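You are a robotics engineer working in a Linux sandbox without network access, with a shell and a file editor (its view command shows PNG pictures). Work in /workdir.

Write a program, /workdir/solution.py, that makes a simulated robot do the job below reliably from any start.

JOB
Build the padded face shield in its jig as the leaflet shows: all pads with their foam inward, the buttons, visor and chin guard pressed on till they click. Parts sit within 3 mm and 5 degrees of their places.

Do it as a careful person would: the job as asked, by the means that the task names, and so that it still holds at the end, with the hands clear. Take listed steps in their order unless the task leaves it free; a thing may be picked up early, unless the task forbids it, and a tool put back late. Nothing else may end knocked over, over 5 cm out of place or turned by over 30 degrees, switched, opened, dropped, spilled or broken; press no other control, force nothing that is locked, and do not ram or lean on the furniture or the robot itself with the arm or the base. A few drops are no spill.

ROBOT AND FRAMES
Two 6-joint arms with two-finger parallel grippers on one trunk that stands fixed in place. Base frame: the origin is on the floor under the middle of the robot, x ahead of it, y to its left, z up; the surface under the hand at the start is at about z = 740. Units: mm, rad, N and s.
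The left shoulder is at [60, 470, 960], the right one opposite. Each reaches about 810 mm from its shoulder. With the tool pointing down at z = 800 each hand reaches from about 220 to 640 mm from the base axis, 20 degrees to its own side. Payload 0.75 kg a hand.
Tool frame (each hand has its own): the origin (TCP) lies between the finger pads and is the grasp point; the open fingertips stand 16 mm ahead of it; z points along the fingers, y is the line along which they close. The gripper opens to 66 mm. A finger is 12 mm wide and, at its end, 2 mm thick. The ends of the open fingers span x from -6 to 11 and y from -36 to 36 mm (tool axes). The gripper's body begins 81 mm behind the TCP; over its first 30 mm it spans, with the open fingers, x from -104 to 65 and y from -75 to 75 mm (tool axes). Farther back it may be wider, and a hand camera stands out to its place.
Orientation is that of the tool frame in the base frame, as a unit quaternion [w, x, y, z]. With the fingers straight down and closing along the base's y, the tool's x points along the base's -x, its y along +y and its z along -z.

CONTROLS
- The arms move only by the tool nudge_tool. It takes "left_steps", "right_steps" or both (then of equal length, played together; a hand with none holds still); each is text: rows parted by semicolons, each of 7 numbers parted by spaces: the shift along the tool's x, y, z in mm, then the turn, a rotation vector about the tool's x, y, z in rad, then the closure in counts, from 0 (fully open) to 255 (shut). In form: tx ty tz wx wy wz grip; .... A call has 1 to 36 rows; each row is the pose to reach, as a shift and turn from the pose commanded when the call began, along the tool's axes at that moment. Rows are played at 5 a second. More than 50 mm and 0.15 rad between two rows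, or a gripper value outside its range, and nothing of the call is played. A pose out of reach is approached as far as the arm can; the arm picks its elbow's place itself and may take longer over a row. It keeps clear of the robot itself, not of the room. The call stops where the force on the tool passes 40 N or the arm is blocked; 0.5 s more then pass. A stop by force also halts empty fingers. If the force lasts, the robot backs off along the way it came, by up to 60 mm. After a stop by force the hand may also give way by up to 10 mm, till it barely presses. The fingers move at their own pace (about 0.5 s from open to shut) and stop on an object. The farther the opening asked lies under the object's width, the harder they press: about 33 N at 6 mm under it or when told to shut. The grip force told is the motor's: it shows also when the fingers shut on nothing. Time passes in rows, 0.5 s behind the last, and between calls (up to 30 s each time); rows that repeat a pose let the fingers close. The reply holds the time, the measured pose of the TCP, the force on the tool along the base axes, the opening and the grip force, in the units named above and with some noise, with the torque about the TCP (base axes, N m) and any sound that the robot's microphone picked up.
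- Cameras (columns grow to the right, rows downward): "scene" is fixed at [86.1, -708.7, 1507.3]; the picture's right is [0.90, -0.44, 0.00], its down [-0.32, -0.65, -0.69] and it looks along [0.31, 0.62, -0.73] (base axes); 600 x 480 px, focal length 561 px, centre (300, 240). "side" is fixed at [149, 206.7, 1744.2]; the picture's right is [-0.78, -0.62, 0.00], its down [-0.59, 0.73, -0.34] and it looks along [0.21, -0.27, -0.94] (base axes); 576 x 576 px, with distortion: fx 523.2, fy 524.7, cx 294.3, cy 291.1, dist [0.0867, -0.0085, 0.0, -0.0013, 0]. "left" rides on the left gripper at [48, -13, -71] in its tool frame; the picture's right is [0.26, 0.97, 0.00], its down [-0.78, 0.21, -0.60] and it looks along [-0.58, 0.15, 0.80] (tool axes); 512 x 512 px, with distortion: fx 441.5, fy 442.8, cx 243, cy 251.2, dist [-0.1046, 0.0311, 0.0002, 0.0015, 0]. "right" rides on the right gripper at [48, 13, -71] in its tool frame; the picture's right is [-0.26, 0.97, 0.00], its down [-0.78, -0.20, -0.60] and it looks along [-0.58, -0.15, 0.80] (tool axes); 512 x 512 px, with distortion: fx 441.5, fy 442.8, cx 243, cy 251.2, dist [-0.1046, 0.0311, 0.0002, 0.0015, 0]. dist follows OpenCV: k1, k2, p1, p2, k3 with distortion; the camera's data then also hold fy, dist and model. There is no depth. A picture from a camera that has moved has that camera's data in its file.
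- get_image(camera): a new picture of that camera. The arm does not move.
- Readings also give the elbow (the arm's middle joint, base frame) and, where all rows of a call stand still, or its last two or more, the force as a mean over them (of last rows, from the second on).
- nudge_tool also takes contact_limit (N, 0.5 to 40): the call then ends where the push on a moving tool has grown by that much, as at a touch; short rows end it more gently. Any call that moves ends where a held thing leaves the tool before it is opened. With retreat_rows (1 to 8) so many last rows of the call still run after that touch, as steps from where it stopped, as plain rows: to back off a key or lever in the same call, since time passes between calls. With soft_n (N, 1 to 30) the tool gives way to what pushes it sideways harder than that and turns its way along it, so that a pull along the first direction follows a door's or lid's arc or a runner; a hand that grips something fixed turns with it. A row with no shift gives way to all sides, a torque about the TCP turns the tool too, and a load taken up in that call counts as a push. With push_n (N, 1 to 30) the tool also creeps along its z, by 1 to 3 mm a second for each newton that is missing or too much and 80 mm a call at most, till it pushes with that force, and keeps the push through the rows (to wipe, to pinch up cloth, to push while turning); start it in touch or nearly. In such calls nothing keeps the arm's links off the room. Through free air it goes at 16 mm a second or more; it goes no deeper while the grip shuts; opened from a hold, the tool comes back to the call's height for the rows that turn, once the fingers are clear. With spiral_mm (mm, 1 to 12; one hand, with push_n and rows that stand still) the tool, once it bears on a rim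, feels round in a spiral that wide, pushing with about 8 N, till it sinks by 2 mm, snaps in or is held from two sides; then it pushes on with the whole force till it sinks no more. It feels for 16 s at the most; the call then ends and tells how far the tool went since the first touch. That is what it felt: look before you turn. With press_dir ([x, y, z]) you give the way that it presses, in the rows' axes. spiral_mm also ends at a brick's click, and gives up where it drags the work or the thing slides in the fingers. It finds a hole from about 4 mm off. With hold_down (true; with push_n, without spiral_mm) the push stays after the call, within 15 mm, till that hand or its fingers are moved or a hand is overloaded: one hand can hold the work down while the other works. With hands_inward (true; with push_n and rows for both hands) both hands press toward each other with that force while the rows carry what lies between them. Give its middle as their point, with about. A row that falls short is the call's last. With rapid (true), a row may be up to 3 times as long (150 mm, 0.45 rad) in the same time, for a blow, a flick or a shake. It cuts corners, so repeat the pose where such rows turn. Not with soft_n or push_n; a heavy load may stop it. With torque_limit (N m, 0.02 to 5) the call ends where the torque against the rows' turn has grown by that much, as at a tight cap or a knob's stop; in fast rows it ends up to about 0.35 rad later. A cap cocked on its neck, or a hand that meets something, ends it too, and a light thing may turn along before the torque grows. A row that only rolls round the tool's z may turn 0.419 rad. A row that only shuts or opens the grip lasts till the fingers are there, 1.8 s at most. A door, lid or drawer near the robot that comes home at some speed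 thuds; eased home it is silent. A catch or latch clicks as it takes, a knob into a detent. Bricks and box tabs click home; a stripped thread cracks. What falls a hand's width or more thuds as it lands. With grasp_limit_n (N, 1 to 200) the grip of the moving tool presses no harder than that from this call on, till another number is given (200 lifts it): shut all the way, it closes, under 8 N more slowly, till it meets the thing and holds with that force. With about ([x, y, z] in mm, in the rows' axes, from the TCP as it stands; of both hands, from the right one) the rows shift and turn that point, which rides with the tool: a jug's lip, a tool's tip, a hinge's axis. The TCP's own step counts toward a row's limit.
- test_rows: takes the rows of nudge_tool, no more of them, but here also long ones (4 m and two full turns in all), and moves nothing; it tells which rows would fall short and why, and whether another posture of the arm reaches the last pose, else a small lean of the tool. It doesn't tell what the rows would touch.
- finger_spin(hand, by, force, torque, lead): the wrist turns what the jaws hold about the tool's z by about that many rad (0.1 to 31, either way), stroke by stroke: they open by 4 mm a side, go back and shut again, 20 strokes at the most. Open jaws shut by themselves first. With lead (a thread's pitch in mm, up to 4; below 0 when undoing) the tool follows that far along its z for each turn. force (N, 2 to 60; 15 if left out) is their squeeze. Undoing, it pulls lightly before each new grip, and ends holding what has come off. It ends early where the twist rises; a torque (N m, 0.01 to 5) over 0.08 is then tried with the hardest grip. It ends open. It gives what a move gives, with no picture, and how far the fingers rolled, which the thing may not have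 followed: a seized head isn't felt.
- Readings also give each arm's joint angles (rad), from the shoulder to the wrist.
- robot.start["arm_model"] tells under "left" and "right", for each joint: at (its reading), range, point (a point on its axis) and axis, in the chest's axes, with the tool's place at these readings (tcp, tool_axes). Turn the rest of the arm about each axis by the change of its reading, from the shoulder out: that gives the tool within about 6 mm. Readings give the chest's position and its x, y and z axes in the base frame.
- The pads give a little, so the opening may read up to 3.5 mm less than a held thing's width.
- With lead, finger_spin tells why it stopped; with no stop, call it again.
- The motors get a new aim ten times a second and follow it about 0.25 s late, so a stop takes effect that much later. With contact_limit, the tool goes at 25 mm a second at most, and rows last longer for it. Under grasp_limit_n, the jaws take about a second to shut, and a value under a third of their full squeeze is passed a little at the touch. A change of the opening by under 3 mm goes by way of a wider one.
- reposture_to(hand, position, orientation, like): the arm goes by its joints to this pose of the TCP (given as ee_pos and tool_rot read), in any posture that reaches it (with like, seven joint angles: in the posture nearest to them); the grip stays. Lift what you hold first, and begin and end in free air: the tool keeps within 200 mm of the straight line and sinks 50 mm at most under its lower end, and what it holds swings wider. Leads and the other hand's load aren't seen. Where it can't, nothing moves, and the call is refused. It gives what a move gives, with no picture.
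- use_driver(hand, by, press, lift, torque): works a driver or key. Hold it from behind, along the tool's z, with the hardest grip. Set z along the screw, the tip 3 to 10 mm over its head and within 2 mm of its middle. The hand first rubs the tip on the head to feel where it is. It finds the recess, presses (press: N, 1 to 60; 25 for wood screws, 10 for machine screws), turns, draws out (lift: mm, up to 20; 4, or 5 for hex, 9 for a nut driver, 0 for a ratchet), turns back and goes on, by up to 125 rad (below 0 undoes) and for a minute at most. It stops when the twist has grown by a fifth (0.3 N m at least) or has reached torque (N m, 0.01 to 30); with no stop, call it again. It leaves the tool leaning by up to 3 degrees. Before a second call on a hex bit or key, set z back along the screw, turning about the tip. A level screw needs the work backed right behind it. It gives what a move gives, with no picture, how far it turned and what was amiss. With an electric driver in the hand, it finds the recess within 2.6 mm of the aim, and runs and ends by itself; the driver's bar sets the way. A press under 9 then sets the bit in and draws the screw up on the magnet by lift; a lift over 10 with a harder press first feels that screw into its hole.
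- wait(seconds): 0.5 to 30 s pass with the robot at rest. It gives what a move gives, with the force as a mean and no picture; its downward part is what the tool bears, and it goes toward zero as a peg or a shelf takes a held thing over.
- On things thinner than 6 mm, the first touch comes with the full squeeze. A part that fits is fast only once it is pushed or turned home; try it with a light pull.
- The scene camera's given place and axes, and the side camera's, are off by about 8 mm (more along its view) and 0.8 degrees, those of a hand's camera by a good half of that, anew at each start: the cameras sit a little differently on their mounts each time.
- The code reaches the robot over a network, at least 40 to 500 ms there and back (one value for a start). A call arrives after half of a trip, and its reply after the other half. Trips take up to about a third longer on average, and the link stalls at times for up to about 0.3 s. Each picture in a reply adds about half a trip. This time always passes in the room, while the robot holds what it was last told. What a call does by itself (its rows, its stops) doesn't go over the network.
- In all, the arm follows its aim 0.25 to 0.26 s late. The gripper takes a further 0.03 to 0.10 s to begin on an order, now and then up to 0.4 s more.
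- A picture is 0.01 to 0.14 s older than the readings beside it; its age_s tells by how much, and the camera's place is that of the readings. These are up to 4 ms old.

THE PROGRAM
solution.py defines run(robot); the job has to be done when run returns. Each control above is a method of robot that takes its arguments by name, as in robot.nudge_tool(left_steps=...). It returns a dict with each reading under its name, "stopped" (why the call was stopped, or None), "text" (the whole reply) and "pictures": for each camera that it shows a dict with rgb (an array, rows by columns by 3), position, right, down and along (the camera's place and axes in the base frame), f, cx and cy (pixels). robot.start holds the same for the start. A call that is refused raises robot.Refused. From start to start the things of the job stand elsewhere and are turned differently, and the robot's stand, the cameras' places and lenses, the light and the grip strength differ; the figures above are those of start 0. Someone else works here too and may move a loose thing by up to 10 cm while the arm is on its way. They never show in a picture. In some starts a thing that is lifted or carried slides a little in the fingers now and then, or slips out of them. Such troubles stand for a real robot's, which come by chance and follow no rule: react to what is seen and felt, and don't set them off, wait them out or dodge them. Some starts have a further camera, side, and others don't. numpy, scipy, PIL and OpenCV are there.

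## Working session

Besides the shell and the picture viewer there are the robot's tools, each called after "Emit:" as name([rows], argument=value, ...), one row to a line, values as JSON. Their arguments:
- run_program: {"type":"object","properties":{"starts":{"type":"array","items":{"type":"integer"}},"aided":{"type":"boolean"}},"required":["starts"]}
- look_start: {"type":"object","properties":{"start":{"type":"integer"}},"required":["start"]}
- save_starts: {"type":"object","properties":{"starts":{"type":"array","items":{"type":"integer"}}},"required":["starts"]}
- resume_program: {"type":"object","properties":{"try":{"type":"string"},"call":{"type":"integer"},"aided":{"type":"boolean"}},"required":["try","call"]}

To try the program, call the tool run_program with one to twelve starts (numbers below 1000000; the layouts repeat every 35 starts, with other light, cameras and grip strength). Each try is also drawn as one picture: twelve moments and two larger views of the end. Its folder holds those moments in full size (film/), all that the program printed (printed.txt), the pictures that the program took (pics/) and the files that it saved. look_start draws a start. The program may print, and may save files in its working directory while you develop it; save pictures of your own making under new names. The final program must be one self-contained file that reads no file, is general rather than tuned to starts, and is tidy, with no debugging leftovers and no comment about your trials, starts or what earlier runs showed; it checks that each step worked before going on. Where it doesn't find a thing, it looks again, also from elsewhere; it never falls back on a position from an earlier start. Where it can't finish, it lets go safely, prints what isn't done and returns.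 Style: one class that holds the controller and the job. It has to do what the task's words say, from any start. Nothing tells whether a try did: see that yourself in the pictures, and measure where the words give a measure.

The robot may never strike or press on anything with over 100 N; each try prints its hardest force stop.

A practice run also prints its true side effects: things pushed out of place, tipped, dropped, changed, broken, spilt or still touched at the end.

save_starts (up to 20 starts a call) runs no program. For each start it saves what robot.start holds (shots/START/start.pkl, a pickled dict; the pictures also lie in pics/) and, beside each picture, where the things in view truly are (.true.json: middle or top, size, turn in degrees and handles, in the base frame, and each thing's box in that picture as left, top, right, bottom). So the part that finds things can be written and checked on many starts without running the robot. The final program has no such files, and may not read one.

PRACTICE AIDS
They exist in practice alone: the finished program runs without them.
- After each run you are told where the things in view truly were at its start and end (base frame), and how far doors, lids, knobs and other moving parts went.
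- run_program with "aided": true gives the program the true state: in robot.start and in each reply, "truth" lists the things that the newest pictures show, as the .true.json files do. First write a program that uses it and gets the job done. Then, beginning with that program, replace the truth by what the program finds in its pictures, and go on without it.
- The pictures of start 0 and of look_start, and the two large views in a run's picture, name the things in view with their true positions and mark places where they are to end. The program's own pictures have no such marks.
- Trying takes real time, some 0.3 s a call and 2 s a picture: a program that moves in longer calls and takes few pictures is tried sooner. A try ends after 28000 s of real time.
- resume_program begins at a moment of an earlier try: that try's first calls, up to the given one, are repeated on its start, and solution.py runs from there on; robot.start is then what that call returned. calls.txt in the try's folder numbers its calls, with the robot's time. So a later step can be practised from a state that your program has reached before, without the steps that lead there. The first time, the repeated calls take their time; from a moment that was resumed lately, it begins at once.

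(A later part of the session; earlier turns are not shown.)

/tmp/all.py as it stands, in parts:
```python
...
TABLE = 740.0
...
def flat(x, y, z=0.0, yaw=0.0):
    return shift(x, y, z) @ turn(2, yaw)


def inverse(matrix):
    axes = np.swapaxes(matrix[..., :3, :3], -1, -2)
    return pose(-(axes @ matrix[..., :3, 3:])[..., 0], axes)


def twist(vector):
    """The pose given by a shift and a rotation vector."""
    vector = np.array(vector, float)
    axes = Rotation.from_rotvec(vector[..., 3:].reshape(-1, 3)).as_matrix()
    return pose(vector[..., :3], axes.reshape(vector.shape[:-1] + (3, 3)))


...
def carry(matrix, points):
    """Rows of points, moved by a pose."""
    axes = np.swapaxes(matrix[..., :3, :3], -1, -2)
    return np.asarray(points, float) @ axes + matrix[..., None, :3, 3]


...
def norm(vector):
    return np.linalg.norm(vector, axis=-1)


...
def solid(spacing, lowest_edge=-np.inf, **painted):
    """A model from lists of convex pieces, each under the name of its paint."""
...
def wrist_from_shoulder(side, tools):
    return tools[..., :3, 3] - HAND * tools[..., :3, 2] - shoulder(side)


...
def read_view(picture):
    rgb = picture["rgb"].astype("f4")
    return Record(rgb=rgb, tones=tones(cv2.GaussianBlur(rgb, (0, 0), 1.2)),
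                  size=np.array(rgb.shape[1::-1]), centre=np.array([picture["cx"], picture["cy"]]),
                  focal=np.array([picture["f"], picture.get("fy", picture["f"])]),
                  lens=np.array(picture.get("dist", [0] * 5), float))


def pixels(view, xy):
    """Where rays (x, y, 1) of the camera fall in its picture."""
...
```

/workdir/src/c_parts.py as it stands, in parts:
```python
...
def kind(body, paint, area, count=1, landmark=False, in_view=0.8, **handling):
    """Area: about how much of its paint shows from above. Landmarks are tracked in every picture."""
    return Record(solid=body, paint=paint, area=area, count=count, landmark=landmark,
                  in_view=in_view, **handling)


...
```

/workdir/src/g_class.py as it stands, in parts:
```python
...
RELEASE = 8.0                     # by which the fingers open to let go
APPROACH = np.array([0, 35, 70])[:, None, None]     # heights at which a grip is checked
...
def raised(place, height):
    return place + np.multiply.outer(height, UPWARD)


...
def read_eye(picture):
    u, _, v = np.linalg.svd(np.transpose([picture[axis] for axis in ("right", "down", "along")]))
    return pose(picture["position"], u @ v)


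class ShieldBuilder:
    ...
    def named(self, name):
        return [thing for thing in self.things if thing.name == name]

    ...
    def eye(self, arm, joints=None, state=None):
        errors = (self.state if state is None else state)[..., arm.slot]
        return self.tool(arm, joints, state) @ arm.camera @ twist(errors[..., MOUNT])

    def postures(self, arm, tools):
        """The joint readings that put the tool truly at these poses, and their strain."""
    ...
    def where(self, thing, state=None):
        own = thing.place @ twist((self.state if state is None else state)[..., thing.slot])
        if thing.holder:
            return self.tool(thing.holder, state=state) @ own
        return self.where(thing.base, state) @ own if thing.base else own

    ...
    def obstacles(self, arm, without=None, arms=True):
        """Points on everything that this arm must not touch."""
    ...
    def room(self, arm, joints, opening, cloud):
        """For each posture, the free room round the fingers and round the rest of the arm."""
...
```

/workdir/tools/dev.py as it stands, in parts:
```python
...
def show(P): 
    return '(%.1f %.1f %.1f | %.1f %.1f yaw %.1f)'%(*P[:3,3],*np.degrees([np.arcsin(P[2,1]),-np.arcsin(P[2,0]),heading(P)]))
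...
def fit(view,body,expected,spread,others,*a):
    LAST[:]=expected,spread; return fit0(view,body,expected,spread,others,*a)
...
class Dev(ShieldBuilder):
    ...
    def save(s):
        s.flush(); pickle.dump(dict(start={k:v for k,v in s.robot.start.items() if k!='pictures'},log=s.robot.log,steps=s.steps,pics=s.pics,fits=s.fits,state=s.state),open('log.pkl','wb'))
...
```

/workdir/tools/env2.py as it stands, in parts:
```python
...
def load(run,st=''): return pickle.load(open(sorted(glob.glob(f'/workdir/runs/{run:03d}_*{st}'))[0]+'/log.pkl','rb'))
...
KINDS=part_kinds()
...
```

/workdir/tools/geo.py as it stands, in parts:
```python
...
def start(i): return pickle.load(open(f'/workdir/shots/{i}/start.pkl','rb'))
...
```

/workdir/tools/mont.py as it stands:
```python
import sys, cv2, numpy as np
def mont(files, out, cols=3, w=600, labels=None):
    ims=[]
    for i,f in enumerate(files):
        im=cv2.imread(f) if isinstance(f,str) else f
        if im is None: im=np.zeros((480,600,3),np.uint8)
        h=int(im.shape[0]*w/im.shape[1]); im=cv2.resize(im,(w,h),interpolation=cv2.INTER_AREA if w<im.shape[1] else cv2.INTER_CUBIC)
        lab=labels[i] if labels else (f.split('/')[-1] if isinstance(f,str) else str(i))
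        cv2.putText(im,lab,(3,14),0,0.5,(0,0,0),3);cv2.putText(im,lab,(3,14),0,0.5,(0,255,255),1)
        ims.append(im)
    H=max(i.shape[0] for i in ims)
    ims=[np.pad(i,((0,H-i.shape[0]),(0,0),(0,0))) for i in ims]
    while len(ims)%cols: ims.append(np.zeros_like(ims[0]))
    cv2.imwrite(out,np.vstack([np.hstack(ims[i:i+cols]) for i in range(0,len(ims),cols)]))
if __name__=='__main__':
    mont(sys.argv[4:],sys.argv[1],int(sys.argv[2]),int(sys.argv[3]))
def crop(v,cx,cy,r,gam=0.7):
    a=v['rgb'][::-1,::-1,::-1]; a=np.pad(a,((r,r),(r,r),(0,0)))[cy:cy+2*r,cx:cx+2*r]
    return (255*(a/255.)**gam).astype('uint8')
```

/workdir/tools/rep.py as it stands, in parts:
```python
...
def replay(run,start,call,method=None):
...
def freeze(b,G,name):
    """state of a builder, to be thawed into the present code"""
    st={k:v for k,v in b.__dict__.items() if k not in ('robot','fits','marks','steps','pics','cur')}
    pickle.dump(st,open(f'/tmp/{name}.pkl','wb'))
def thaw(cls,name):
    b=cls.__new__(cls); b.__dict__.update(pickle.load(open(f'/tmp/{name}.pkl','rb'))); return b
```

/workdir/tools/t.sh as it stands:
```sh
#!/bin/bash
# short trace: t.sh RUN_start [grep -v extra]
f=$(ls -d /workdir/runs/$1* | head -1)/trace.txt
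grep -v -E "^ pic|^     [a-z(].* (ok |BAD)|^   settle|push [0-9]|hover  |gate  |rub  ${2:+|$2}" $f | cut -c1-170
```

```bash
cd /workdir; cp -r src old/src_2100; for s in 3 4 5; do echo "== $s"; tools/t.sh 027_start$s "new |forget " | tail -45; done
```

```text
== 3
   #45 picked left [ 0.65  0.06 -0.33] [-0.38 -0.01  0.26] gap 2.2
      pressed  #70 (1.3 -0.1 -0.3 | 0.6 -0.3 yaw 0.1) doubt 0.77 sdz 0.7 F [ 0.2 -0.1  4.3] gap 2.2
      end      #75 (0.4 -0.5 -0.3 | 0.2 0.1 yaw -0.0) doubt 0.22 sdz 0.2
   #78 ===== strap left cost inf [657.98 255.02]
   #78 stopover 3.9 [531.08 180.81]
   #90 picked left [-1.47  1.32 -0.75] [ 0.31 -0.13 -0.03] gap 2.2
   #112 ===== strap left cost 1.4 [521.37 199.61]
   #122 picked left [-0.34 -0.01 -1.21] [ 1.04 -0.26 -0.05] gap 2.2
      pressed  #150 (0.7 -1.0 0.7 | -0.7 0.2 yaw 0.0) doubt 0.68 sdz 0.6 F [  9.6 -12.1   4.9] gap 2.2
      end      #155 (0.3 -1.0 0.6 | -0.5 0.6 yaw 0.1) doubt 0.24 sdz 0.3
   #159 ===== button left cost 1.2 [368.35 127.23]
   #168 picked left [-0.24 -0.   -0.13] [ 0.18  0.57 -0.05] gap 15.7
   #188 nudge_tool None ['heard: snap']
      pressed  #188 (0.7 0.7 1.1 | -0.6 0.3 yaw 0.2) doubt 0.47 sdz 0.6 F [ 9.5 -8.4 -1.9] gap 15.7
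      snapped  #192 (0.3 0.1 0.0 | -0.6 0.3 yaw 0.2) doubt 0.85 sdz 1.0
   #195 ===== button right cost 1.2 [ 483.94 -187.26]
   #211 picked right [ 0.01  1.97 -8.11] [ 0.13  0.54 -0.39] gap 15.7
   #225 nudge_tool None ['heard: snap']
      pressed  #225 (1.3 0.3 0.4 | 0.9 -0.1 yaw -0.1) doubt 0.39 sdz 0.4 F [9.3 7.5 2.7] gap 15.8
      snapped  #229 (1.1 0.0 0.7 | 0.5 0.0 yaw -0.2) doubt 0.94 sdz 0.6
   #232 ===== wide pad left cost inf [331.11 -21.96]
   #232 stopover inf [281.94  78.88]
Setback: the wide pad cannot be reached.
   #236 ===== wide pad left cost inf [331.23 -21.97]
   #236 stopover inf [281.94  78.88]
Setback: the wide pad cannot be reached.
   #240 ===== wide pad left cost inf [331.22 -21.95]
   #240 stopover inf [281.94  78.88]
Setback: the wide pad cannot be reached.
   #246 ===== wide pad left cost inf [331.26 -21.92]
   #246 stopover inf [281.94  78.88]
Setback: the wide pad cannot be reached.
   #250 ===== wide pad left cost inf [331.26 -21.9 ]
   #250 stopover inf [281.94  78.88]
Setback: the wide pad cannot be reached.
   #254 ===== wide pad left cost inf [331.22 -21.93]
   #254 stopover inf [281.94  78.88]
Setback: the wide pad cannot be reached.
   #259 ===== wide pad left cost inf [331.21 -21.94]
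   #259 stopover inf [281.94  78.88]
Setback: the wide pad cannot be reached.
   #265 ===== wide pad left cost inf [331.21 -21.94]
   #265 stopover inf [281.94  78.88]
Setback: the wide pad cannot be reached.
Not fitted: wide pad, wide pad, wide pad, wide pad, temple pad, temple pad, visor, chin guard.
== 4
      snapped  #302 (0.4 0.7 1.2 | -0.8 -0.3 yaw -0.2) doubt 0.94 sdz 0.6
   #305 ===== button right cost 1.6 [ 363.11 -122.09]
   #317 picked right [-1.09  0.79 -0.1 ] [-0.09  0.65 -0.3 ] gap 15.8
   #336 nudge_tool None ['heard: snap']
      pressed  #336 (-0.7 0.2 0.6 | -0.3 0.1 yaw 0.3) doubt 0.47 sdz 0.4 F [4.8 6.1 3.1] gap 15.8
      snapped  #340 (-0.3 0.0 0.2 | -0.6 0.2 yaw 0.3) doubt 0.84 sdz 1.0
   #343 ===== wide pad left cost 6.0 [376.02  90.48]
   #352 picked left [0.7  1.02 0.83] [-0.34 -0.18  0.42] gap 35.0
      pressed  #378 (-0.2 0.3 7.7 | -0.1 0.6 yaw -0.6) doubt 0.71 sdz 0.8 F [ 12.3 -13.    2.1] gap 35.0
      end      #383 (-1.1 -0.4 4.3 | -1.2 -0.2 yaw 0.3) doubt 0.80 sdz 1.1
      end      #386 (1.1 -0.4 1.0 | -1.9 0.2 yaw -0.0) doubt 0.27 sdz 0.2
   #391 ===== wide pad left cost inf [ 509.08 -130.4 ]
   #391 stopover 3.6 [341.94  -8.88]
   #400 picked right [ 0.63 -0.34 -0.28] [-0.44 -0.36  0.12] gap 17.4
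   #415 ===== wide pad left cost 1.8 [340.36 -10.14]
   #428 picked left [2.05 0.46 0.36] [-0.13 -0.53  0.3 ] gap 17.4
      pressed  #451 (-1.3 0.3 1.9 | 0.8 0.3 yaw -0.6) doubt 0.60 sdz 0.6 F [ 17.  -11.3   1.5] gap 17.4
      end      #456 (-0.5 0.0 2.7 | -1.4 -0.3 yaw -0.5) doubt 0.19 sdz 0.2
      end      #458 (-0.8 -0.1 2.3 | -1.4 -0.2 yaw -0.4) doubt 0.17 sdz 0.2
      end      #461 (-0.7 -0.2 2.1 | -1.5 -0.1 yaw -0.3) doubt 0.14 sdz 0.2
   #464 ===== wide pad left cost inf [ 557.61 -231.94]
   #464 stopover inf [ 307.76 -550.  ]
Setback: the wide pad cannot be reached.
   #468 ===== wide pad left cost inf [ 557.58 -231.98]
   #468 stopover inf [ 307.76 -550.  ]
Setback: the wide pad cannot be reached.
   #474 ===== wide pad left cost inf [ 557.56 -232.05]
   #474 stopover inf [ 307.76 -550.  ]
Setback: the wide pad cannot be reached.
   #479 ===== wide pad left cost inf [ 557.53 -232.12]
   #479 stopover inf [ 307.76 -550.  ]
Setback: the wide pad cannot be reached.
   #483 ===== wide pad left cost inf [ 557.53 -232.09]
   #483 stopover inf [ 307.76 -550.  ]
Setback: the wide pad cannot be reached.
   #487 ===== wide pad left cost inf [ 557.57 -232.07]
   #487 stopover inf [ 307.76 -550.  ]
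Setback: the wide pad cannot be reached.
   #493 ===== wide pad left cost inf [ 557.57 -232.1 ]
   #493 stopover inf [ 307.76 -550.  ]
Setback: the wide pad cannot be reached.
   #497 ===== wide pad left cost inf [ 557.59 -232.1 ]
   #497 stopover inf [ 307.76 -550.  ]
Setback: the wide pad cannot be reached.
Not fitted: wide pad, wide pad, temple pad, temple pad, visor, chin guard.
== 5
   #447 nudge_tool None ['stops so far: 1, the hardest at 40 N']
   #448 nudge_tool None ['stops so far: 1, the hardest at 40 N']
   #449 nudge_tool None ['stops so far: 1, the hardest at 40 N']
   #450 ===== wide pad left cost inf [325.84 -91.42]
   #450 stopover inf [ 307.76 -640.  ]
Setback: the wide pad cannot be reached.
   #451 nudge_tool None ['stops so far: 1, the hardest at 40 N']
   #452 nudge_tool None ['stops so far: 1, the hardest at 40 N']
   #453 nudge_tool None ['stops so far: 1, the hardest at 40 N']
   #454 nudge_tool None ['stops so far: 1, the hardest at 40 N']
   #455 ===== wide pad left cost inf [325.84 -91.42]
   #455 stopover inf [ 307.76 -640.  ]
Setback: the wide pad cannot be reached.
   #456 nudge_tool None ['stops so far: 1, the hardest at 40 N']
   #457 nudge_tool None ['stops so far: 1, the hardest at 40 N']
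   #458 nudge_tool None ['stops so far: 1, the hardest at 40 N']
   #459 ===== wide pad left cost inf [325.82 -91.42]
   #459 stopover inf [ 307.76 -640.  ]
Setback: the wide pad cannot be reached.
   #460 nudge_tool None ['stops so far: 1, the hardest at 40 N']
   #461 nudge_tool None ['stops so far: 1, the hardest at 40 N']
   #462 nudge_tool None ['stops so far: 1, the hardest at 40 N']
   #463 nudge_tool None ['stops so far: 1, the hardest at 40 N']
   #464 ===== wide pad left cost inf [325.83 -91.41]
   #464 stopover inf [ 307.76 -640.  ]
Setback: the wide pad cannot be reached.
   #465 nudge_tool None ['stops so far: 1, the hardest at 40 N']
   #466 nudge_tool None ['stops so far: 1, the hardest at 40 N']
   #467 nudge_tool None ['stops so far: 1, the hardest at 40 N']
   #468 nudge_tool None ['stops so far: 1, the hardest at 40 N']
   #469 nudge_tool None ['stops so far: 1, the hardest at 40 N']
   #470 ===== wide pad left cost inf [325.81 -91.4 ]
   #470 stopover inf [ 307.76 -640.  ]
Setback: the wide pad cannot be reached.
   #471 nudge_tool None ['stops so far: 1, the hardest at 40 N']
   #472 nudge_tool None ['stops so far: 1, the hardest at 40 N']
   #473 nudge_tool None ['stops so far: 1, the hardest at 40 N']
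   #474 ===== wide pad left cost inf [325.85 -91.44]
   #474 stopover inf [ 307.76 -640.  ]
Setback: the wide pad cannot be reached.
   #475 nudge_tool None ['stops so far: 1, the hardest at 40 N']
   #476 nudge_tool None ['stops so far: 1, the hardest at 40 N']
   #477 nudge_tool None ['stops so far: 1, the hardest at 40 N']
   #478 nudge_tool None ['stops so far: 1, the hardest at 40 N']
Not fitted: wide pad, wide pad, wide pad, temple pad, temple pad, visor, chin guard.
```

```bash
cd /workdir; cat > /tmp/r1.py <<'E'
exec(open('/workdir/tools/rep.py').read())
import sys
run,st,call,meth,name=int(sys.argv[1]),sys.argv[2],int(sys.argv[3]),sys.argv[4],sys.argv[5]
b,G=replay(run,st,call,meth); freeze(b,G,name)
E
cp /tmp/r1.py tools/fz.py
(python3 tools/fz.py 27 3 232 stopover s3 & python3 tools/fz.py 27 4 464 stopover s4; wait); tools/t.sh 027_start5 "new |forget |stops so far" | tail -55 | head -40; cat tools/env3.py
```

```text
   #144 ===== frame left cost 3.2 [461.14 290.24]
Setback: the frame is not where it was.
Setback: things are not where they were.
   #156 ===== frame left cost 3.3 [373.25 312.65]
   #166 picked left [ 0.2  -1.05 -1.23] [-0.    0.13  0.11] gap 2.4
      pressed  #189 (0.1 -0.9 1.3 | -1.0 -0.4 yaw -0.1) doubt 0.65 sdz 0.6 F [ 12.7 -16.6   3.2] gap 2.4
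      end      #194 (-1.1 0.5 0.6 | -0.6 0.3 yaw 0.0) doubt 0.21 sdz 0.3
   #198 ===== strap left cost inf [677.17 213.58]
   #198 stopover 5.2 [362.15  20.  ]
   #206 picked left [0.3  0.67 0.01] [ 0.15 -0.34 -0.16] gap 2.4
   #224 ===== strap right cost 1.2 [340.54  19.42]
   #239 picked right [-1.73 -0.93 -7.74] [ 0.59 -1.11  0.12] gap 2.4
      pressed  #264 (1.6 1.0 0.7 | 1.0 -0.5 yaw -0.0) doubt 0.55 sdz 0.5 F [-5.8 -6.7  7.9] gap 2.4
      end      #269 (0.9 0.9 0.1 | 0.1 0.5 yaw -0.3) doubt 0.24 sdz 0.2
   #272 ===== button left cost 1.4 [483.88 103.57]
   #282 picked left [-0.2  -0.37 -2.01] [-0.22  0.07  0.14] gap 15.8
   #298 nudge_tool None ['heard: snap']
      pressed  #298 (0.1 -0.7 0.2 | -0.9 -0.5 yaw 0.2) doubt 0.38 sdz 0.4 F [  9.7 -12.1   1.2] gap 15.8
      snapped  #302 (-0.0 -0.5 0.7 | -1.1 -0.4 yaw 0.1) doubt 0.86 sdz 1.0
   #305 ===== button right cost 1.5 [ 534.3  -255.51]
Setback: the right arm was stopped: stopped in row 1 (right hand): the force on the tool passed its limit at 40 N (the readings are from after the stop); the commanded po
   #322 ===== button right cost 1.9 [ 540.19 -252.77]
   #335 picked right [ 0.95 -1.51 -7.67] [-0.23  0.71  1.  ] gap 15.8
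      pressed  #351 (0.1 -0.1 0.9 | 0.7 0.1 yaw 0.2) doubt 0.50 sdz 0.4 F [10.   8.6  2. ] gap 15.8
      snapped  #355 (0.1 0.4 0.1 | 0.8 -0.1 yaw 0.0) doubt 0.94 sdz 0.7
   #359 ===== wide pad right cost 6.4 [ 455.81 -524.85]
   #372 picked right [ 2.09 -0.79 -6.82] [ 1.1  -0.01 -1.06] gap 34.9
      stuck    #396 (-0.1 -1.5 14.8 | -1.1 0.2 yaw -0.2) doubt 0.51 sdz 0.5 F [11.8 12.7  2.1] gap 34.9
      pressed  #434 (-0.8 -0.2 1.5 | 0.1 -0.3 yaw 0.1) doubt 0.79 sdz 0.8 F [5.1 5.1 3. ] gap 34.9
      end      #439 (-0.3 -0.5 1.8 | -1.4 -1.1 yaw -1.4) doubt 0.95 sdz 0.4
   #442 ===== wide pad left cost inf [325.78 -91.44]
   #442 stopover inf [ 307.76 -640.  ]
Setback: the wide pad cannot be reached.
   #446 ===== wide pad left cost inf [325.83 -91.43]
   #446 stopover inf [ 307.76 -640.  ]
Setback: the wide pad cannot be reached.
   #450 ===== wide pad left cost inf [325.84 -91.42]
   #450 stopover inf [ 307.76 -640.  ]
Setback: the wide pad cannot be reached.
   #455 ===== wide pad left cost inf [325.84 -91.42]
exec(open('/workdir/tools/env2.py').read())
import geo
STARTS=[0,1,3,4,6,7,10,13,21,30,31,32]
def picture(f):
    p=json.load(open(f[:-3]+'json')); p['rgb']=np.array(Image.open(f).convert('RGB')); return p
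def offline(i,cls=ShieldBuilder):
    class R0: Refused=Exception; start=geo.start(i)
    R0.start['truth']=geo.truth(i)
    b=cls(R0)
    for a in b.arms: b.find_mount(a)
    return b
def survey_pics(i,run=25):
    L=pickle.load(open(f'/workdir/runs/{run:03d}_start{i}/log.pkl','rb'))
    fs=[f for f in sorted(glob.glob(f'/workdir/runs/{run:03d}_start{i}/pics/*.png')) if 'scene' not in f and 'side' not in f]
    n0=len(fs)-len(L['pics'])
    return [(f,None if k<n0 else L['pics'][k-n0]) for k,f in enumerate(fs)]
def replay(b,f,info):
    p=picture(f); arm=b.arms['right' in f.split('/')[-1]]
    if info:
        o=b.other(arm); b.note_tool(o,forward(o.side,info['joints'][o.side>0])[1])
    b.note_tool(arm,read_eye(p)@inverse(arm.camera)); arm.view=read_view(p); return arm
def true_things(i): return [from_truth(t) for t in geo.truth(i) if t['name'] in NAMES]
def all_rays(view,step=1):
    uv=grid(np.arange(0,view.size[1],step),np.arange(0,view.size[0],step))[...,::-1].astype(float)
    xy=(uv-view.centre)/view.focal
    for _ in range(5): xy=xy+(uv-pixels(view,xy))/view.focal
    return xy
```

```bash
cd /workdir; cat > /tmp/a.py <<'E'
exec(open('/workdir/tools/env2.py').read())
from rep import thaw
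for nm in ('s3','s4'):
    b=thaw(ShieldBuilder,nm); thing,end=b.args
    print(nm,'jig',show(b.where(b.named('jig')[0])),'end',show(end))
    for arm in b.arms:
        print(arm.name,'offsets',b.state[arm.slot][:9]*57.3)
        grips=thing.kind.grips
        tools=raised(end@grips.tools,APPROACH)
        joints,costs=b.postures(arm,tools)
        far=norm(wrist_from_shoulder(arm.side,tools))
        cloud=b.obstacles(arm,without=thing,arms=False); cloud=np.vstack([cloud,carry(end,thing.solid.cloud)])
        for k in np.argsort(far.max(0)[0])[:12]:
            r=b.room(arm,joints[:,0,k],grips.width[k]+RELEASE,cloud)
            print(k,'w',grips.width[k],'lean',(k%15)*7-49,'far',far[:,0,k],'q',joints[0,0,k],'cost',costs[:,0,k],'room',r[0],r[1])
E
python3 /tmp/a.py
```

```text
s3 jig (517.8 -22.8 740.0 | -0.1 0.0 yaw -0.3) end (591.6 -22.8 748.5 | -0.0 0.0 yaw 89.7)
left offsets [ 0.18  0.18  0.34  0.27 -2.91  0.58 -0.08  0.11 -0.18]
44 w 36.0 lean 49 far [613.24 610.56 609.89] q [ 0.94  1.36  0.44 -0.85  0.99 -1.83] cost [inf inf inf] room [-1.85 17.84 30.  ] [-3.57  9.28 22.89]
45 w 36.0 lean -49 far [615.13 612.71 612.3 ] q [ 0.93  1.35  0.44 -0.85  0.99  1.29] cost [inf inf inf] room [-1.53 16.34 30.  ] [12.77 27.02 30.  ]
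43 w 36.0 lean 42 far [622.31 620.72 621.11] q [ 0.91  1.32  0.44 -0.69  1.04 -1.96] cost [inf inf inf] room [ 0.81 18.86 30.  ] [-4.78 16.24 30.  ]
46 w 36.0 lean -42 far [624.77 623.41 624.02] q [ 0.91  1.32  0.44 -0.68  1.04  1.17] cost [inf inf inf] room [ 0.69 18.02 30.  ] [11.14 30.   30.  ]
14 w 18.0 lean 49 far [626.31 623.68 623.02] q [0.56 1.36 0.44 0.86 1.05 1.75] cost [inf inf inf] room [-2.24 18.18 30.  ] [-2.34 30.   30.  ]
15 w 18.0 lean -49 far [627.93 625.56 625.15] q [ 0.56  1.35  0.44  0.86  1.06 -1.38] cost [inf inf inf] room [-2.26 17.14 30.  ] [14.17 30.   30.  ]
13 w 18.0 lean 42 far [634.19 632.63 633.01] q [0.58 1.32 0.44 0.71 1.09 1.87] cost [inf inf inf] room [ 0.39 17.97 30.  ] [14.67 30.   30.  ]
42 w 36.0 lean 35 far [633.81 633.15 634.42] q [ 0.89  1.3   0.44 -0.54  1.1  -2.07] cost [inf inf inf] room [ 0.2  18.68 30.  ] [ 5.64 30.   30.  ]
16 w 18.0 lean -42 far [636.36 635.02 635.62] q [ 0.59  1.32  0.44  0.7   1.09 -1.26] cost [inf inf inf] room [ 2.25 18.92 30.  ] [24.67 30.   30.  ]
47 w 36.0 lean -35 far [636.78 636.31 637.77] q [ 0.88  1.29  0.44 -0.54  1.1   1.06] cost [inf inf inf] room [ 0.81 18.73 30.  ] [14.29 30.   30.  ]
12 w 18.0 lean 35 far [644.37 643.72 644.97] q [0.61 1.3  0.44 0.56 1.14 1.98] cost [inf inf inf] room [ 0.11 22.91 30.  ] [25.52 30.   30.  ]
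17 w 18.0 lean -35 far [647.03 646.57 648.  ] q [ 0.61  1.29  0.44  0.56  1.14 -1.16] cost [inf inf inf] room [ 2.88 22.94 30.  ] [26.4 30.  30. ]
right offsets [ 0.4  -0.3  -0.06 -1.99 -0.65 -0.27 -0.01 -0.13  0.15]
44 w 36.0 lean 49 far [579.03 576.2  575.48] q [ 0.88  1.22  0.77 -0.93  0.81 -1.66] cost [ inf 0.71 0.63] room [ 1.14 17.97 30.  ] [-4.9  14.51 28.02]
45 w 36.0 lean -49 far [580.99 578.44 578.  ] q [ 0.87  1.24  0.69 -0.88  0.83  1.4 ] cost [ inf 0.95 0.9 ] room [ 1.17 16.4  30.  ] [11.82 30.   30.  ]
43 w 36.0 lean 42 far [588.47 586.79 587.2 ] q [ 0.86  1.24  0.66 -0.71  0.88 -1.88] cost [ inf 0.98 0.95] room [ 1.27 17.33 30.  ] [ 7.17 20.96 30.  ]
46 w 36.0 lean -42 far [591.03 589.6  590.24] q [ 0.84  1.28  0.53 -0.65  0.93  1.17] cost [ inf  inf 1.48] room [ 1.16 16.39 30.  ] [18.13 30.   30.  ]
42 w 36.0 lean 35 far [600.44 599.74 601.09] q [ 0.83  1.31  0.46 -0.51  1.02 -2.08] cost [inf inf inf] room [ 1.25 17.3  30.  ] [14.67 28.   30.  ]
29 w 18.0 lean 49 far [601.81 599.09 598.41] q [0.5  1.37 0.46 0.92 1.03 1.72] cost [inf inf inf] room [-2.57 17.2  30.  ] [-4.3  21.48 21.01]
0 w 18.0 lean -49 far [603.25 600.8  600.38] q [ 0.51  1.35  0.46  0.9   1.04 -1.39] cost [inf inf inf] room [-1.17 16.09 30.  ] [ 4.51 24.47 23.98]
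47 w 36.0 lean -35 far [603.53 603.04 604.58] q [ 0.82  1.3   0.46 -0.48  1.02  1.03] cost [inf inf inf] room [-1.73 18.55 30.  ] [25.55 30.   30.  ]
28 w 18.0 lean 42 far [608.89 607.27 607.67] q [0.52 1.34 0.46 0.76 1.06 1.83] cost [inf inf inf] room [-2.66 17.1  30.  ] [13.33 27.77 27.59]
1 w 18.0 lean -42 far [610.86 609.48 610.11] q [ 0.54  1.32  0.46  0.75  1.07 -1.28] cost [inf inf inf] room [-3.24 16.24 30.  ] [15.5 30.  30. ]
41 w 36.0 lean 28 far [614.59 614.68 616.76] q [ 0.81  1.29  0.46 -0.37  1.1  -2.18] cost [inf inf inf] room [-1.59 20.16 30.  ] [17.35 30.   30.  ]
27 w 18.0 lean 35 far [618.24 617.57 618.88] q [0.55 1.31 0.46 0.61 1.1  1.94] cost [inf inf inf] room [-2.79 16.78 30.  ] [30. 30. 30.]
s4 jig (515.2 77.4 740.1 | 0.0 -0.0 yaw -0.4) end (568.1 25.0 748.7 | -0.1 -0.0 yaw 44.0)
left offsets [ 0.67 -0.51 -0.11 -0.65 -1.24  1.67 -0.07 -0.11 -0.08]
44 w 36.0 lean 49 far [509.31 506.09 505.27] q [0.68 0.94 1.34 1.36 0.11 1.69] cost [inf inf inf] room [-0.63 17.98 30.  ] [-12.17   5.93  30.  ]
45 w 36.0 lean -49 far [512.64 509.74 509.24] q [ 0.68  0.94  1.32  1.15  0.11 -1.25] cost [inf inf inf] room [-0.63 16.37 30.  ] [ 9.02 30.   30.  ]
43 w 36.0 lean 42 far [524.89 523.01 523.47] q [0.68 0.95 1.24 0.31 0.26 2.73] cost [ inf  inf 2.02] room [-0.42 17.31 30.  ] [-4.69 18.41 30.  ]
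46 w 36.0 lean -42 far [528.97 527.37 528.09] q [ 0.68  0.95  1.21  0.27  0.28 -0.37] cost [ inf 1.48 1.1 ] room [-0.42 16.41 30.  ] [15.54 30.   30.  ]
42 w 36.0 lean 35 far [543.58 542.81 544.3 ] q [0.69 0.98 1.11 0.14 0.48 2.9 ] cost [inf inf inf] room [-0.2  17.29 30.  ] [ 6.98 29.02 30.  ]
47 w 36.0 lean -35 far [548.28 547.74 549.44] q [ 0.69  0.99  1.07  0.13  0.5  -0.22] cost [0.66 0.44 0.24] room [-0.2 16.8 30. ] [18.83 30.   30.  ]
41 w 36.0 lean 28 far [564.75 564.85 567.12] q [0.69 1.04 0.93 0.08 0.71 2.97] cost [inf inf inf] room [ 0.04 17.27 30.  ] [19.73 30.   30.  ]
48 w 36.0 lean -28 far [569.94 570.22 572.64] q [ 0.69  1.06  0.88  0.07  0.74 -0.17] cost [0.16 0.13 0.18] room [ 0.04 16.2  30.  ] [21.91 30.   30.  ]
40 w 36.0 lean 21 far [587.79 588.53 591.35] q [0.69 1.15 0.67 0.05 0.98 3.  ] cost [inf inf inf] room [ 0.29 17.69 30.  ] [30. 30. 30.]
49 w 36.0 lean -21 far [593.35 594.21 597.12] q [ 0.7   1.18  0.59  0.04  1.02 -0.14] cost [ inf 1.21  inf] room [ 0.13 16.99 30.  ] [30. 30. 30.]
39 w 36.0 lean 14 far [612.14 613.29 616.44] q [0.7  1.24 0.46 0.03 1.22 3.01] cost [inf inf inf] room [ 2.66 20.73 30.  ] [30. 30. 30.]
50 w 36.0 lean -14 far [617.95 619.17 622.36] q [ 0.7   1.24  0.46  0.03  1.23 -0.13] cost [inf inf inf] room [ 3.74 21.67 30.  ] [30. 30. 30.]
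right offsets [-0.29 -0.48 -0.11 -0.15  0.45 -1.15  0.13 -0.05 -0.09]
29 w 18.0 lean 49 far [551.84 548.87 548.13] q [ 0.79  1.07  1.05 -0.09  0.16 -3.02] cost [inf inf inf] room [-3.75 17.28 30.  ] [-4.79 19.41 30.  ]
0 w 18.0 lean -49 far [555.24 552.58 552.12] q [ 0.79  1.07  1.02 -0.06  0.19  0.08] cost [ inf  inf 1.47] room [-2.42 15.91 30.  ] [ 8.67 24.11 30.  ]
28 w 18.0 lean 42 far [567.71 565.98 566.41] q [ 0.79  1.1   0.91 -0.03  0.39 -3.08] cost [inf inf inf] room [-2.08 16.83 30.  ] [11.41 29.57 30.  ]
1 w 18.0 lean -42 far [571.85 570.38 571.05] q [ 0.79  1.11  0.86 -0.02  0.43  0.05] cost [1.   0.74 0.53] room [-0.13 15.92 30.  ] [15.3 30.  30. ]
27 w 18.0 lean 35 far [586.62 585.91 587.3 ] q [ 0.79  1.17  0.71 -0.02  0.65 -3.09] cost [inf inf inf] room [-0.28 17.08 30.  ] [19.98 30.   30.  ]
2 w 18.0 lean -35 far [591.37 590.87 592.45] q [ 0.79  1.2   0.62 -0.01  0.7   0.04] cost [inf 1.  1.1] room [ 0.47 15.97 30.  ] [21.61 30.   30.  ]
26 w 18.0 lean 28 far [607.96 608.06 610.17] q [ 0.79  1.27  0.46 -0.01  0.92 -3.1 ] cost [inf inf inf] room [ 0.24 17.33 30.  ] [26.49 30.   30.  ]
3 w 18.0 lean -28 far [613.18 613.45 615.7 ] q [ 0.79  1.27  0.46 -0.01  0.93  0.04] cost [inf inf inf] room [-0.85 16.73 30.  ] [24.34 30.   30.  ]
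25 w 18.0 lean 21 far [631.14 631.83 634.46] q [ 0.79  1.25  0.46 -0.01  1.06 -3.1 ] cost [inf inf inf] room [-2.77 17.18 30.  ] [30. 30. 30.]
4 w 18.0 lean -21 far [636.72 637.53 640.25] q [ 0.79  1.25  0.46 -0.    1.07  0.03] cost [inf inf inf] room [-2.93 15.9  30.  ] [30. 30. 30.]
24 w 18.0 lean 14 far [655.6  656.68 659.62] q [ 0.79  1.24  0.46 -0.01  1.19 -3.11] cost [inf inf inf] room [-2.64 16.97 30.  ] [30. 30. 30.]
5 w 18.0 lean -14 far [661.43 662.58 665.56] q [ 0.78  1.24  0.46 -0.    1.2   0.03] cost [inf inf inf] room [-0.86 18.16 30.  ] [30. 30. 30.]
```

```bash
cd /workdir; cat tools/geo.py; python3 - <<'E'
import sys; sys.path.insert(0,'tools'); import geo
s=geo.start(3); print(s['arm_model']['right']); import json,glob
print(glob.glob('shots/3/pics/*')); print(json.load(open(glob.glob('shots/3/pics/*scene.true.json')[0])))
E
```

```text
import numpy as np, cv2, pickle, json, glob
def Kd(c):
    return np.array([[c['f'],0,c['cx']],[0,c.get('fy',c['f']),c['cy']],[0,0,1.]]), np.array(c.get('dist',[0,0,0,0,0]),float)
def Rc(c):
    R=np.array([c['right'],c['down'],c['along']],float).T
    u,s,v=np.linalg.svd(R); return u@v
def proj(c,P):
    K,d=Kd(c); P=(np.atleast_2d(P)-np.array(c['position']))@Rc(c)
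    return cv2.projectPoints(P.reshape(-1,1,3),np.zeros(3),np.zeros(3),K,d)[0].reshape(-1,2)
def rays(c,uv):
    K,d=Kd(c); n=cv2.undistortPoints(np.array(uv,float).reshape(-1,1,2),K,d).reshape(-1,2)
    return np.c_[n,np.ones(len(n))]@Rc(c).T
def back(c,uv,z):
    r=rays(c,uv); p=np.array(c['position']); return p+r*((z-p[2])/r[:,2])[:,None]
def ortho(c,x0,x1,y0,y1,z,res):
    xs=np.arange(x1,x0,-res); ys=np.arange(y1,y0,-res)
    X,Y=np.meshgrid(xs,ys,indexing='ij')
    uv=proj(c,np.c_[X.ravel(),Y.ravel(),np.full(X.size,z)]).reshape(*X.shape,2).astype(np.float32)
    return cv2.remap(c['rgb'],uv[...,0],uv[...,1],cv2.INTER_CUBIC)
def start(i): return pickle.load(open(f'/workdir/shots/{i}/start.pkl','rb'))
def truth(i):
    T={}
    for f in glob.glob(f'/workdir/shots/{i}/pics/*.true.json'):
        for t in json.load(open(f))['things']: T[(t['name'],tuple(t['centre']))]=t
    return list(T.values())
def views(run,st=''):
    L=pickle.load(open(sorted(glob.glob(f'/workdir/runs/{run:03d}_*{st}'))[0]+'/log.pkl','rb')); V=[]; last=None
    for o in L:
        if 'time_s' in o: last=o
        for h,c in o['pictures'].items(): V.append(dict(c,hand=h,tag=o.get('tag'),read=last,truth=o.get('truth')))
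    return V
{'at': [0.55851, 0.03124, 0.0, 1.56155, -0.00052, 1.56504, 0.55449], 'range': [[-3.05433, 3.05433], [-1.81514, 1.22173], [0.0, 0.0], [0.03491, 3.10669], [-3.05433, 3.05433], [-1.8326, 2.19911], [-3.05433, 3.05433]], 'point': [[60.0, -470.0, -48.0], [60.0, -470.0, 0.0], [60.0, -470.0, 0.0], [118.4, -433.5, 298.0], [288.0, -327.6, 293.6], [372.8, -274.6, 291.4], [371.4, -275.5, 186.7]], 'axis': [[0.0, 0.0, 1.0], [-0.5299, 0.8481, 0.0], [0.0, 0.0, 0.0], [-0.5299, 0.8481, 0.0], [0.8479, 0.5298, -0.022], [-0.5299, 0.8481, -0.0005], [-0.0135, -0.009, -0.9999]], 'slides': [False, False, False, False, False, False, False], 'tcp': [370.1, -276.4, 91.7], 'tool_axes': [[-0.9999, -0.0031, 0.0127], [-0.0032, 1.0, -0.009], [-0.0127, -0.009, -0.9999]]}
['shots/3/pics/000_scene.png', 'shots/3/pics/000_left.json', 'shots/3/pics/000_left.png', 'shots/3/pics/000_side.true.json', 'shots/3/pics/000_scene.json', 'shots/3/pics/000_scene.true.json', 'shots/3/pics/000_right.true.json', 'shots/3/pics/000_right.png', 'shots/3/pics/000_left.true.json', 'shots/3/pics/000_side.json', 'shots/3/pics/000_right.json', 'shots/3/pics/000_side.png']
{'time_s': 0.0, 'things': [{'name': 'shield frame', 'centre': [402.0, 320.0, 753.0], 'size': [191.0, 179.0, 27.0], 'yaw': 88.0, 'tilt': 0, 'foot_top_z': [740.0, 767.0], 'box': [198, 95, 254, 116]}, {'name': 'back strap', 'centre': [645.0, 258.0, 747.0], 'size': [159.0, 47.0, 15.0], 'yaw': 99.0, 'tilt': 0, 'foot_top_z': [740.0, 755.0], 'box': [301, 104, 334, 135]}, {'name': 'wide pad', 'centre': [335.0, -426.0, 749.0], 'size': [36.0, 18.0, 18.0], 'yaw': 84.0, 'tilt': 0, 'foot_top_z': [740.0, 757.0], 'box': [276, 374, 287, 395]}, {'name': 'wide pad', 'centre': [389.0, -518.0, 749.0], 'size': [36.0, 18.0, 18.0], 'yaw': -41.0, 'tilt': 0, 'foot_top_z': [740.0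, 757.0], 'box': [313, 417, 333, 434]}, {'name': 'wide pad', 'centre': [549.0, -335.0, 749.0], 'size': [36.0, 18.0, 18.0], 'yaw': 172.0, 'tilt': 0, 'foot_top_z': [740.0, 757.0], 'box': [359, 307, 377, 318]}, {'name': 'wide pad', 'centre': [323.0, -20.0, 749.0], 'size': [36.0, 18.0, 18.0], 'yaw': -96.0, 'tilt': 0, 'foot_top_z': [740.0, 757.0], 'box': [223, 215, 232, 231]}, {'name': 'temple pad', 'centre': [352.0, -247.0, 749.0], 'size': [24.0, 18.0, 18.0], 'yaw': -175.0, 'tilt': 0, 'foot_top_z': [740.0, 757.0], 'box': [258, 295, 270, 307]}, {'name': 'temple pad', 'centre': [365.0, -140.0, 749.0], 'size': [24.0, 18.0, 18.0], 'yaw': 17.0, 'tilt': 0, 'foot_top_z': [740.0, 757.0], 'box': [253, 253, 265, 266]}, {'name': 'strap button', 'centre': [362.0, 129.0, 746.0], 'size': [17.0, 17.0, 13.0], 'yaw': 131.0, 'tilt': 0, 'foot_top_z': [740.0, 753.0], 'box': [227, 171, 234, 179]}, {'name': 'strap button', 'centre': [479.0, -184.0, 746.0], 'size': [17.0, 17.0, 13.0], 'yaw': 35.0, 'tilt': 0, 'foot_top_z': [740.0, 753.0], 'box': [310, 259, 318, 268]}, {'name': 'shield visor', 'centre': [659.0, -240.0, 820.0], 'size': [182.0, 64.0, 160.0], 'yaw': -121.0, 'tilt': 0, 'foot_top_z': [740.0, 900.0], 'handles': [[687.0, -256.0, 885.0]], 'box': [378, 185, 429, 297]}, {'name': 'chin guard', 'centre': [704.0, -389.0, 747.0], 'size': [134.0, 31.0, 15.0], 'yaw': 167.0, 'tilt': 0, 'foot_top_z': [740.0, 755.0], 'box': [415, 306, 480, 325]}, {'name': 'clip packet', 'centre': [460.0, -580.0, 751.0], 'size': [56.0, 40.0, 22.0], 'yaw': -95.0, 'tilt': 0, 'foot_top_z': [740.0, 762.0], 'box': [358, 427, 391, 467]}]}
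```

```bash
cd /workdir; cat > tools/jigs.py <<'E'
exec(open('/workdir/tools/env3.py').read())
out={}
for i in range(35):
    s=geo.start(i); p=s['pictures']['scene']; T=json.load(open(f'/workdir/shots/{i}/pics/000_scene.true.json'))['things']
    small=[t for t in T if t['name'] in('wide pad','temple pad','strap button')]
    P=np.array([t['centre'] for t in small]); uv=np.array([[(t['box'][0]+t['box'][2])/2,(t['box'][1]+t['box'][3])/2] for t in small])
    view=read_view(p); eye=read_eye(p)
    from scipy.optimize import least_squares
    def res(x):
        c=carry(inverse(eye@twist(x)),P); return np.r_[(pixels(view,c[:,:2]/c[:,2:])-uv).ravel(),x[:3]/8,x[3:]/0.014]
    r=least_squares(res,np.zeros(6),x_scale=[1,1,1,.001,.001,.001]); eye=eye@twist(r.x)
    # bright plate by search
    xy=None; best=None
    jig=KINDS['jig'].solid
    for x in range(400,540,30):
        for y in range(-90,130,40):
            f=fit(view,jig,inverse(eye)@flat(x,y,TABLE),np.diag(np.square((15,15,.1,.001,.001,.03))),[])
            if f and (best is None or f.count>best[0].count): best=(f,flat(x,y,TABLE)@twist(f.twist))
    out[i]=best[1]; print(i,show(best[1]),'share %.2f'%best[0].share,best[0].count,'rms %.1f'%np.sqrt(np.mean(r.fun[:-6]**2)))
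pickle.dump(out,open('/workdir/tools/jigs.pkl','wb'))
E
python3 tools/jigs.py
```

```text
0 (462.3 -19.9 740.0 | 0.0 -0.0 yaw 0.0) share 0.93 399 rms 0.6
1 (410.6 79.9 740.0 | 0.0 0.0 yaw -0.0) share 0.96 392 rms 0.4
2 (461.9 28.3 740.0 | 0.0 0.0 yaw -0.3) share 0.97 404 rms 0.8
3 (511.7 -18.2 740.0 | 0.0 0.0 yaw -0.0) share 0.49 211 rms 0.6
4 (512.6 84.2 740.0 | 0.1 -0.1 yaw 0.0) share 0.75 324 rms 0.6Traceback (most recent call last):
  File "/workdir/tools/jigs.py", line 6, in <module>
    P=np.array([t['centre'] for t in small]); uv=np.array([[(t['box'][0]+t['box'][2])/2,(t['box'][1]+t['box'][3])/2] for t in small])
                                                             ~^^^^^^^
KeyError: 'box'
```

```bash
cd /workdir; sed -i "s/if t\['name'\] in('wide pad','temple pad','strap button')\]/if t['name'] in('wide pad','temple pad','strap button') and 'box' in t]/" tools/jigs.py; python3 tools/jigs.py
```

```text
0 (462.3 -19.9 740.0 | 0.0 -0.0 yaw 0.0) share 0.93 399 rms 0.6
1 (410.6 79.9 740.0 | 0.0 0.0 yaw -0.0) share 0.96 392 rms 0.4
2 (461.9 28.3 740.0 | 0.0 0.0 yaw -0.3) share 0.97 404 rms 0.8
3 (511.7 -18.2 740.0 | 0.0 0.0 yaw -0.0) share 0.49 211 rms 0.6
4 (512.6 84.2 740.0 | 0.1 -0.1 yaw 0.0) share 0.75 324 rms 0.6
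5 (515.4 -72.2 740.0 | -0.0 -0.0 yaw 0.2) share 0.61 268 rms 0.5
6 (461.8 -67.7 740.0 | 0.1 -0.0 yaw -0.1) share 0.91 388 rms 0.6
7 (462.3 -18.8 740.0 | 0.0 -0.0 yaw -0.1) share 0.97 430 rms 0.6
8 (457.1 32.4 740.0 | 0.0 -0.0 yaw 0.8) share 0.36 153 rms 0.9
9 (464.6 -20.9 740.0 | -0.1 -0.0 yaw 0.2) share 0.96 395 rms 0.3
10 (514.3 -66.8 740.0 | 0.0 -0.0 yaw -0.2) share 0.51 222 rms 0.5
11 (461.9 32.0 740.0 | 0.0 -0.0 yaw 0.1) share 0.88 383 rms 0.8
12 (415.1 -16.1 740.0 | 0.1 -0.1 yaw -0.1) share 0.95 418 rms 0.7
13 (512.9 -66.8 740.0 | 0.0 -0.0 yaw 0.1) share 0.81 352 rms 0.6
14 (511.0 79.5 740.0 | 0.0 0.0 yaw 0.1) share 0.97 389 rms 0.4
15 (409.8 80.6 740.0 | -0.0 0.0 yaw -0.1) share 0.93 402 rms 0.7
16 (461.3 -19.6 740.0 | 0.0 -0.0 yaw 0.1) share 0.92 401 rms 0.6
17 (412.5 -17.7 740.0 | 0.0 0.0 yaw -0.2) share 0.94 407 rms 0.6
18 (412.6 32.2 740.0 | 0.1 0.0 yaw -0.1) share 0.96 394 rms 0.6
19 (511.5 80.1 740.0 | 0.0 0.1 yaw -0.2) share 0.98 414 rms 0.5
20 (560.8 33.4 740.0 | 0.0 -0.0 yaw 0.6) share 0.54 239 rms 0.7
21 (510.4 79.8 740.0 | -0.0 0.1 yaw 0.1) share 0.95 519 rms 0.7
22 (411.7 78.5 740.0 | -0.0 0.0 yaw 0.1) share 0.93 494 rms 0.5
23 (411.6 -21.7 740.0 | -0.0 0.0 yaw 0.0) share 0.97 415 rms 0.5
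24 (512.6 82.4 740.0 | 0.0 -0.0 yaw 0.2) share 0.78 338 rms 0.5
25 (414.5 -21.9 740.0 | -0.0 0.0 yaw 0.2) share 0.90 387 rms 0.7
26 (460.7 -67.5 740.0 | 0.0 -0.0 yaw 0.5) share 0.64 275 rms 0.4
27 (510.3 -70.0 740.0 | -0.0 -0.0 yaw 0.3) share 0.94 383 rms 0.7
28 (461.7 -68.9 740.0 | -0.0 -0.0 yaw 0.1) share 0.81 342 rms 0.8
29 (466.0 28.3 740.0 | -0.0 -0.0 yaw 0.0) share 0.61 271 rms 0.3
30 (461.0 -17.6 740.0 | 0.0 -0.0 yaw -0.1) share 0.94 410 rms 0.6
31 (462.9 -70.2 740.0 | -0.0 0.0 yaw 0.3) share 0.68 294 rms 0.5
32 (412.8 78.7 740.0 | -0.0 -0.0 yaw -0.0) share 0.96 416 rms 0.4
33 (364.3 129.5 740.0 | -0.1 -0.0 yaw -0.0) share 0.96 402 rms 0.5
34 (460.2 -69.4 740.0 | 0.1 0.1 yaw 0.2) share 0.96 404 rms 0.5
```

```bash
cd /workdir; rm -f v/a.png; python3 - <<'E'
from PIL import Image
ims=[Image.open(f'/workdir/shots/{i}/pics/000_scene.png').convert('RGB').crop((150,60,510,340)).resize((720,560),Image.BICUBIC) for i in (20,3)]
o=Image.new('RGB',(1440,560)); o.paste(ims[0],(0,0)); o.paste(ims[1],(720,0)); o.save('/workdir/v/a.png')
E
```

```text
(no output)
```

View /workdir/v/a.png

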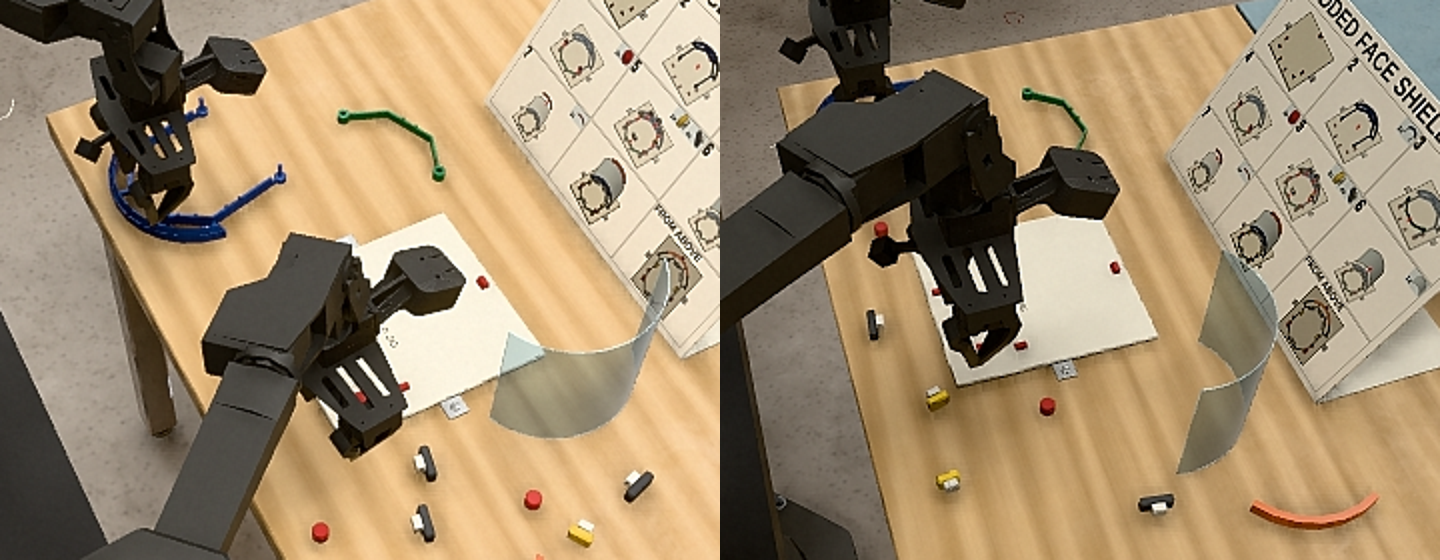

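```bash
cd /workdir; cat > /tmp/a.py <<'E'
exec(open('/workdir/tools/env3.py').read())
for i in (20,8,3,10):
    s=geo.start(i)
    for cam in ('scene','side','left','right'):
        if cam not in s['pictures']: continue
        p=s['pictures'][cam]; T=json.load(open(f'/workdir/shots/{i}/pics/000_{cam}.true.json'))['things']
        view=read_view(p); eye=read_eye(p)
        jig=KINDS['jig'].solid; R=[]
        for x in range(410,570,50):
            for y in range(-70,140,50):
                f=fit(view,jig,inverse(eye)@flat(x,y,TABLE),np.diag(np.square((15,15,10,.02,.02,.03))),[])
                if f: R.append((f.count,round(f.share,2),show(flat(x,y,TABLE)@twist(f.twist))))
        print(i,cam,sorted(R)[::-1][:2])
E
python3 /tmp/a.py
```

```text
20 scene [(np.int64(249), np.float64(0.56), '(570.5 33.5 757.4 | 0.9 1.2 yaw 0.4)'), (np.int64(249), np.float64(0.56), '(568.5 30.9 761.8 | 0.8 1.4 yaw 0.3)')]
20 side [(np.int64(347), np.float64(0.85), '(562.1 38.9 728.4 | 0.1 -0.1 yaw 0.4)'), (np.int64(347), np.float64(0.85), '(562.0 38.9 728.6 | 0.1 -0.1 yaw 0.4)')]
20 left [(np.int64(275), np.float64(0.79), '(580.7 34.9 754.6 | 0.1 -2.6 yaw 1.6)'), (np.int64(275), np.float64(0.79), '(580.7 34.9 754.5 | 0.1 -2.6 yaw 1.6)')]
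20 right [(np.int64(47), np.float64(0.41), '(567.2 30.2 712.4 | 2.7 1.8 yaw -1.9)'), (np.int64(43), np.float64(0.13), '(522.7 -80.7 745.3 | 1.6 -0.1 yaw -3.8)')]
8 scene [(np.int64(154), np.float64(0.36), '(465.0 29.3 757.4 | 0.7 -0.7 yaw 0.1)'), (np.int64(153), np.float64(0.36), '(465.3 29.9 756.7 | 0.7 -0.8 yaw 0.2)')]
8 side [(np.int64(367), np.float64(0.89), '(463.4 36.0 738.7 | 0.0 -0.4 yaw 0.0)'), (np.int64(367), np.float64(0.89), '(463.3 36.0 739.1 | 0.0 -0.4 yaw 0.0)')]
8 left [(np.int64(116), np.float64(0.43), '(485.1 48.4 704.8 | 2.4 0.9 yaw -1.1)'), (np.int64(83), np.float64(0.62), '(460.1 47.9 732.8 | 2.7 -0.1 yaw -0.8)')]
8 right [(np.int64(36), np.float64(0.9), '(369.1 21.5 733.1 | 1.7 0.4 yaw -12.6)'), (np.int64(34), np.float64(0.62), '(466.4 19.8 740.9 | 0.1 0.3 yaw -2.7)')]
3 scene [(np.int64(211), np.float64(0.49), '(497.0 -9.3 730.6 | 0.4 0.6 yaw 0.3)'), (np.int64(210), np.float64(0.49), '(497.7 -7.1 728.0 | 0.4 0.4 yaw 0.3)')]
3 side [(np.int64(357), np.float64(0.8), '(507.1 -24.5 740.8 | -0.1 -0.2 yaw -0.5)'), (np.int64(357), np.float64(0.8), '(507.1 -24.5 740.6 | -0.1 -0.2 yaw -0.5)')]
3 left [(np.int64(402), np.float64(0.8), '(509.9 -3.2 739.2 | 2.1 1.0 yaw -1.2)'), (np.int64(401), np.float64(0.8), '(509.9 -3.2 739.2 | 2.1 1.0 yaw -1.2)')]
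3 right [(np.int64(54), np.float64(0.59), '(512.1 -16.7 725.5 | 0.3 0.3 yaw -2.7)'), (np.int64(54), np.float64(0.59), '(512.0 -16.9 725.6 | 0.2 0.4 yaw -2.6)')]
10 scene [(np.int64(236), np.float64(0.54), '(509.8 -83.5 744.0 | -0.5 0.0 yaw 0.1)'), (np.int64(233), np.float64(0.53), '(508.4 -85.1 747.2 | -0.6 0.2 yaw 0.2)')]
10 side [(np.int64(349), np.float64(0.79), '(516.8 -68.9 733.2 | 0.3 -0.7 yaw -0.2)'), (np.int64(345), np.float64(0.78), '(516.6 -68.7 734.1 | 0.3 -0.7 yaw -0.3)')]
10 left [(np.int64(267), np.float64(0.87), '(503.8 -80.0 739.3 | -0.7 0.4 yaw -1.3)'), (np.int64(267), np.float64(0.87), '(503.8 -80.0 739.3 | -0.7 0.4 yaw -1.3)')]
10 right []
```

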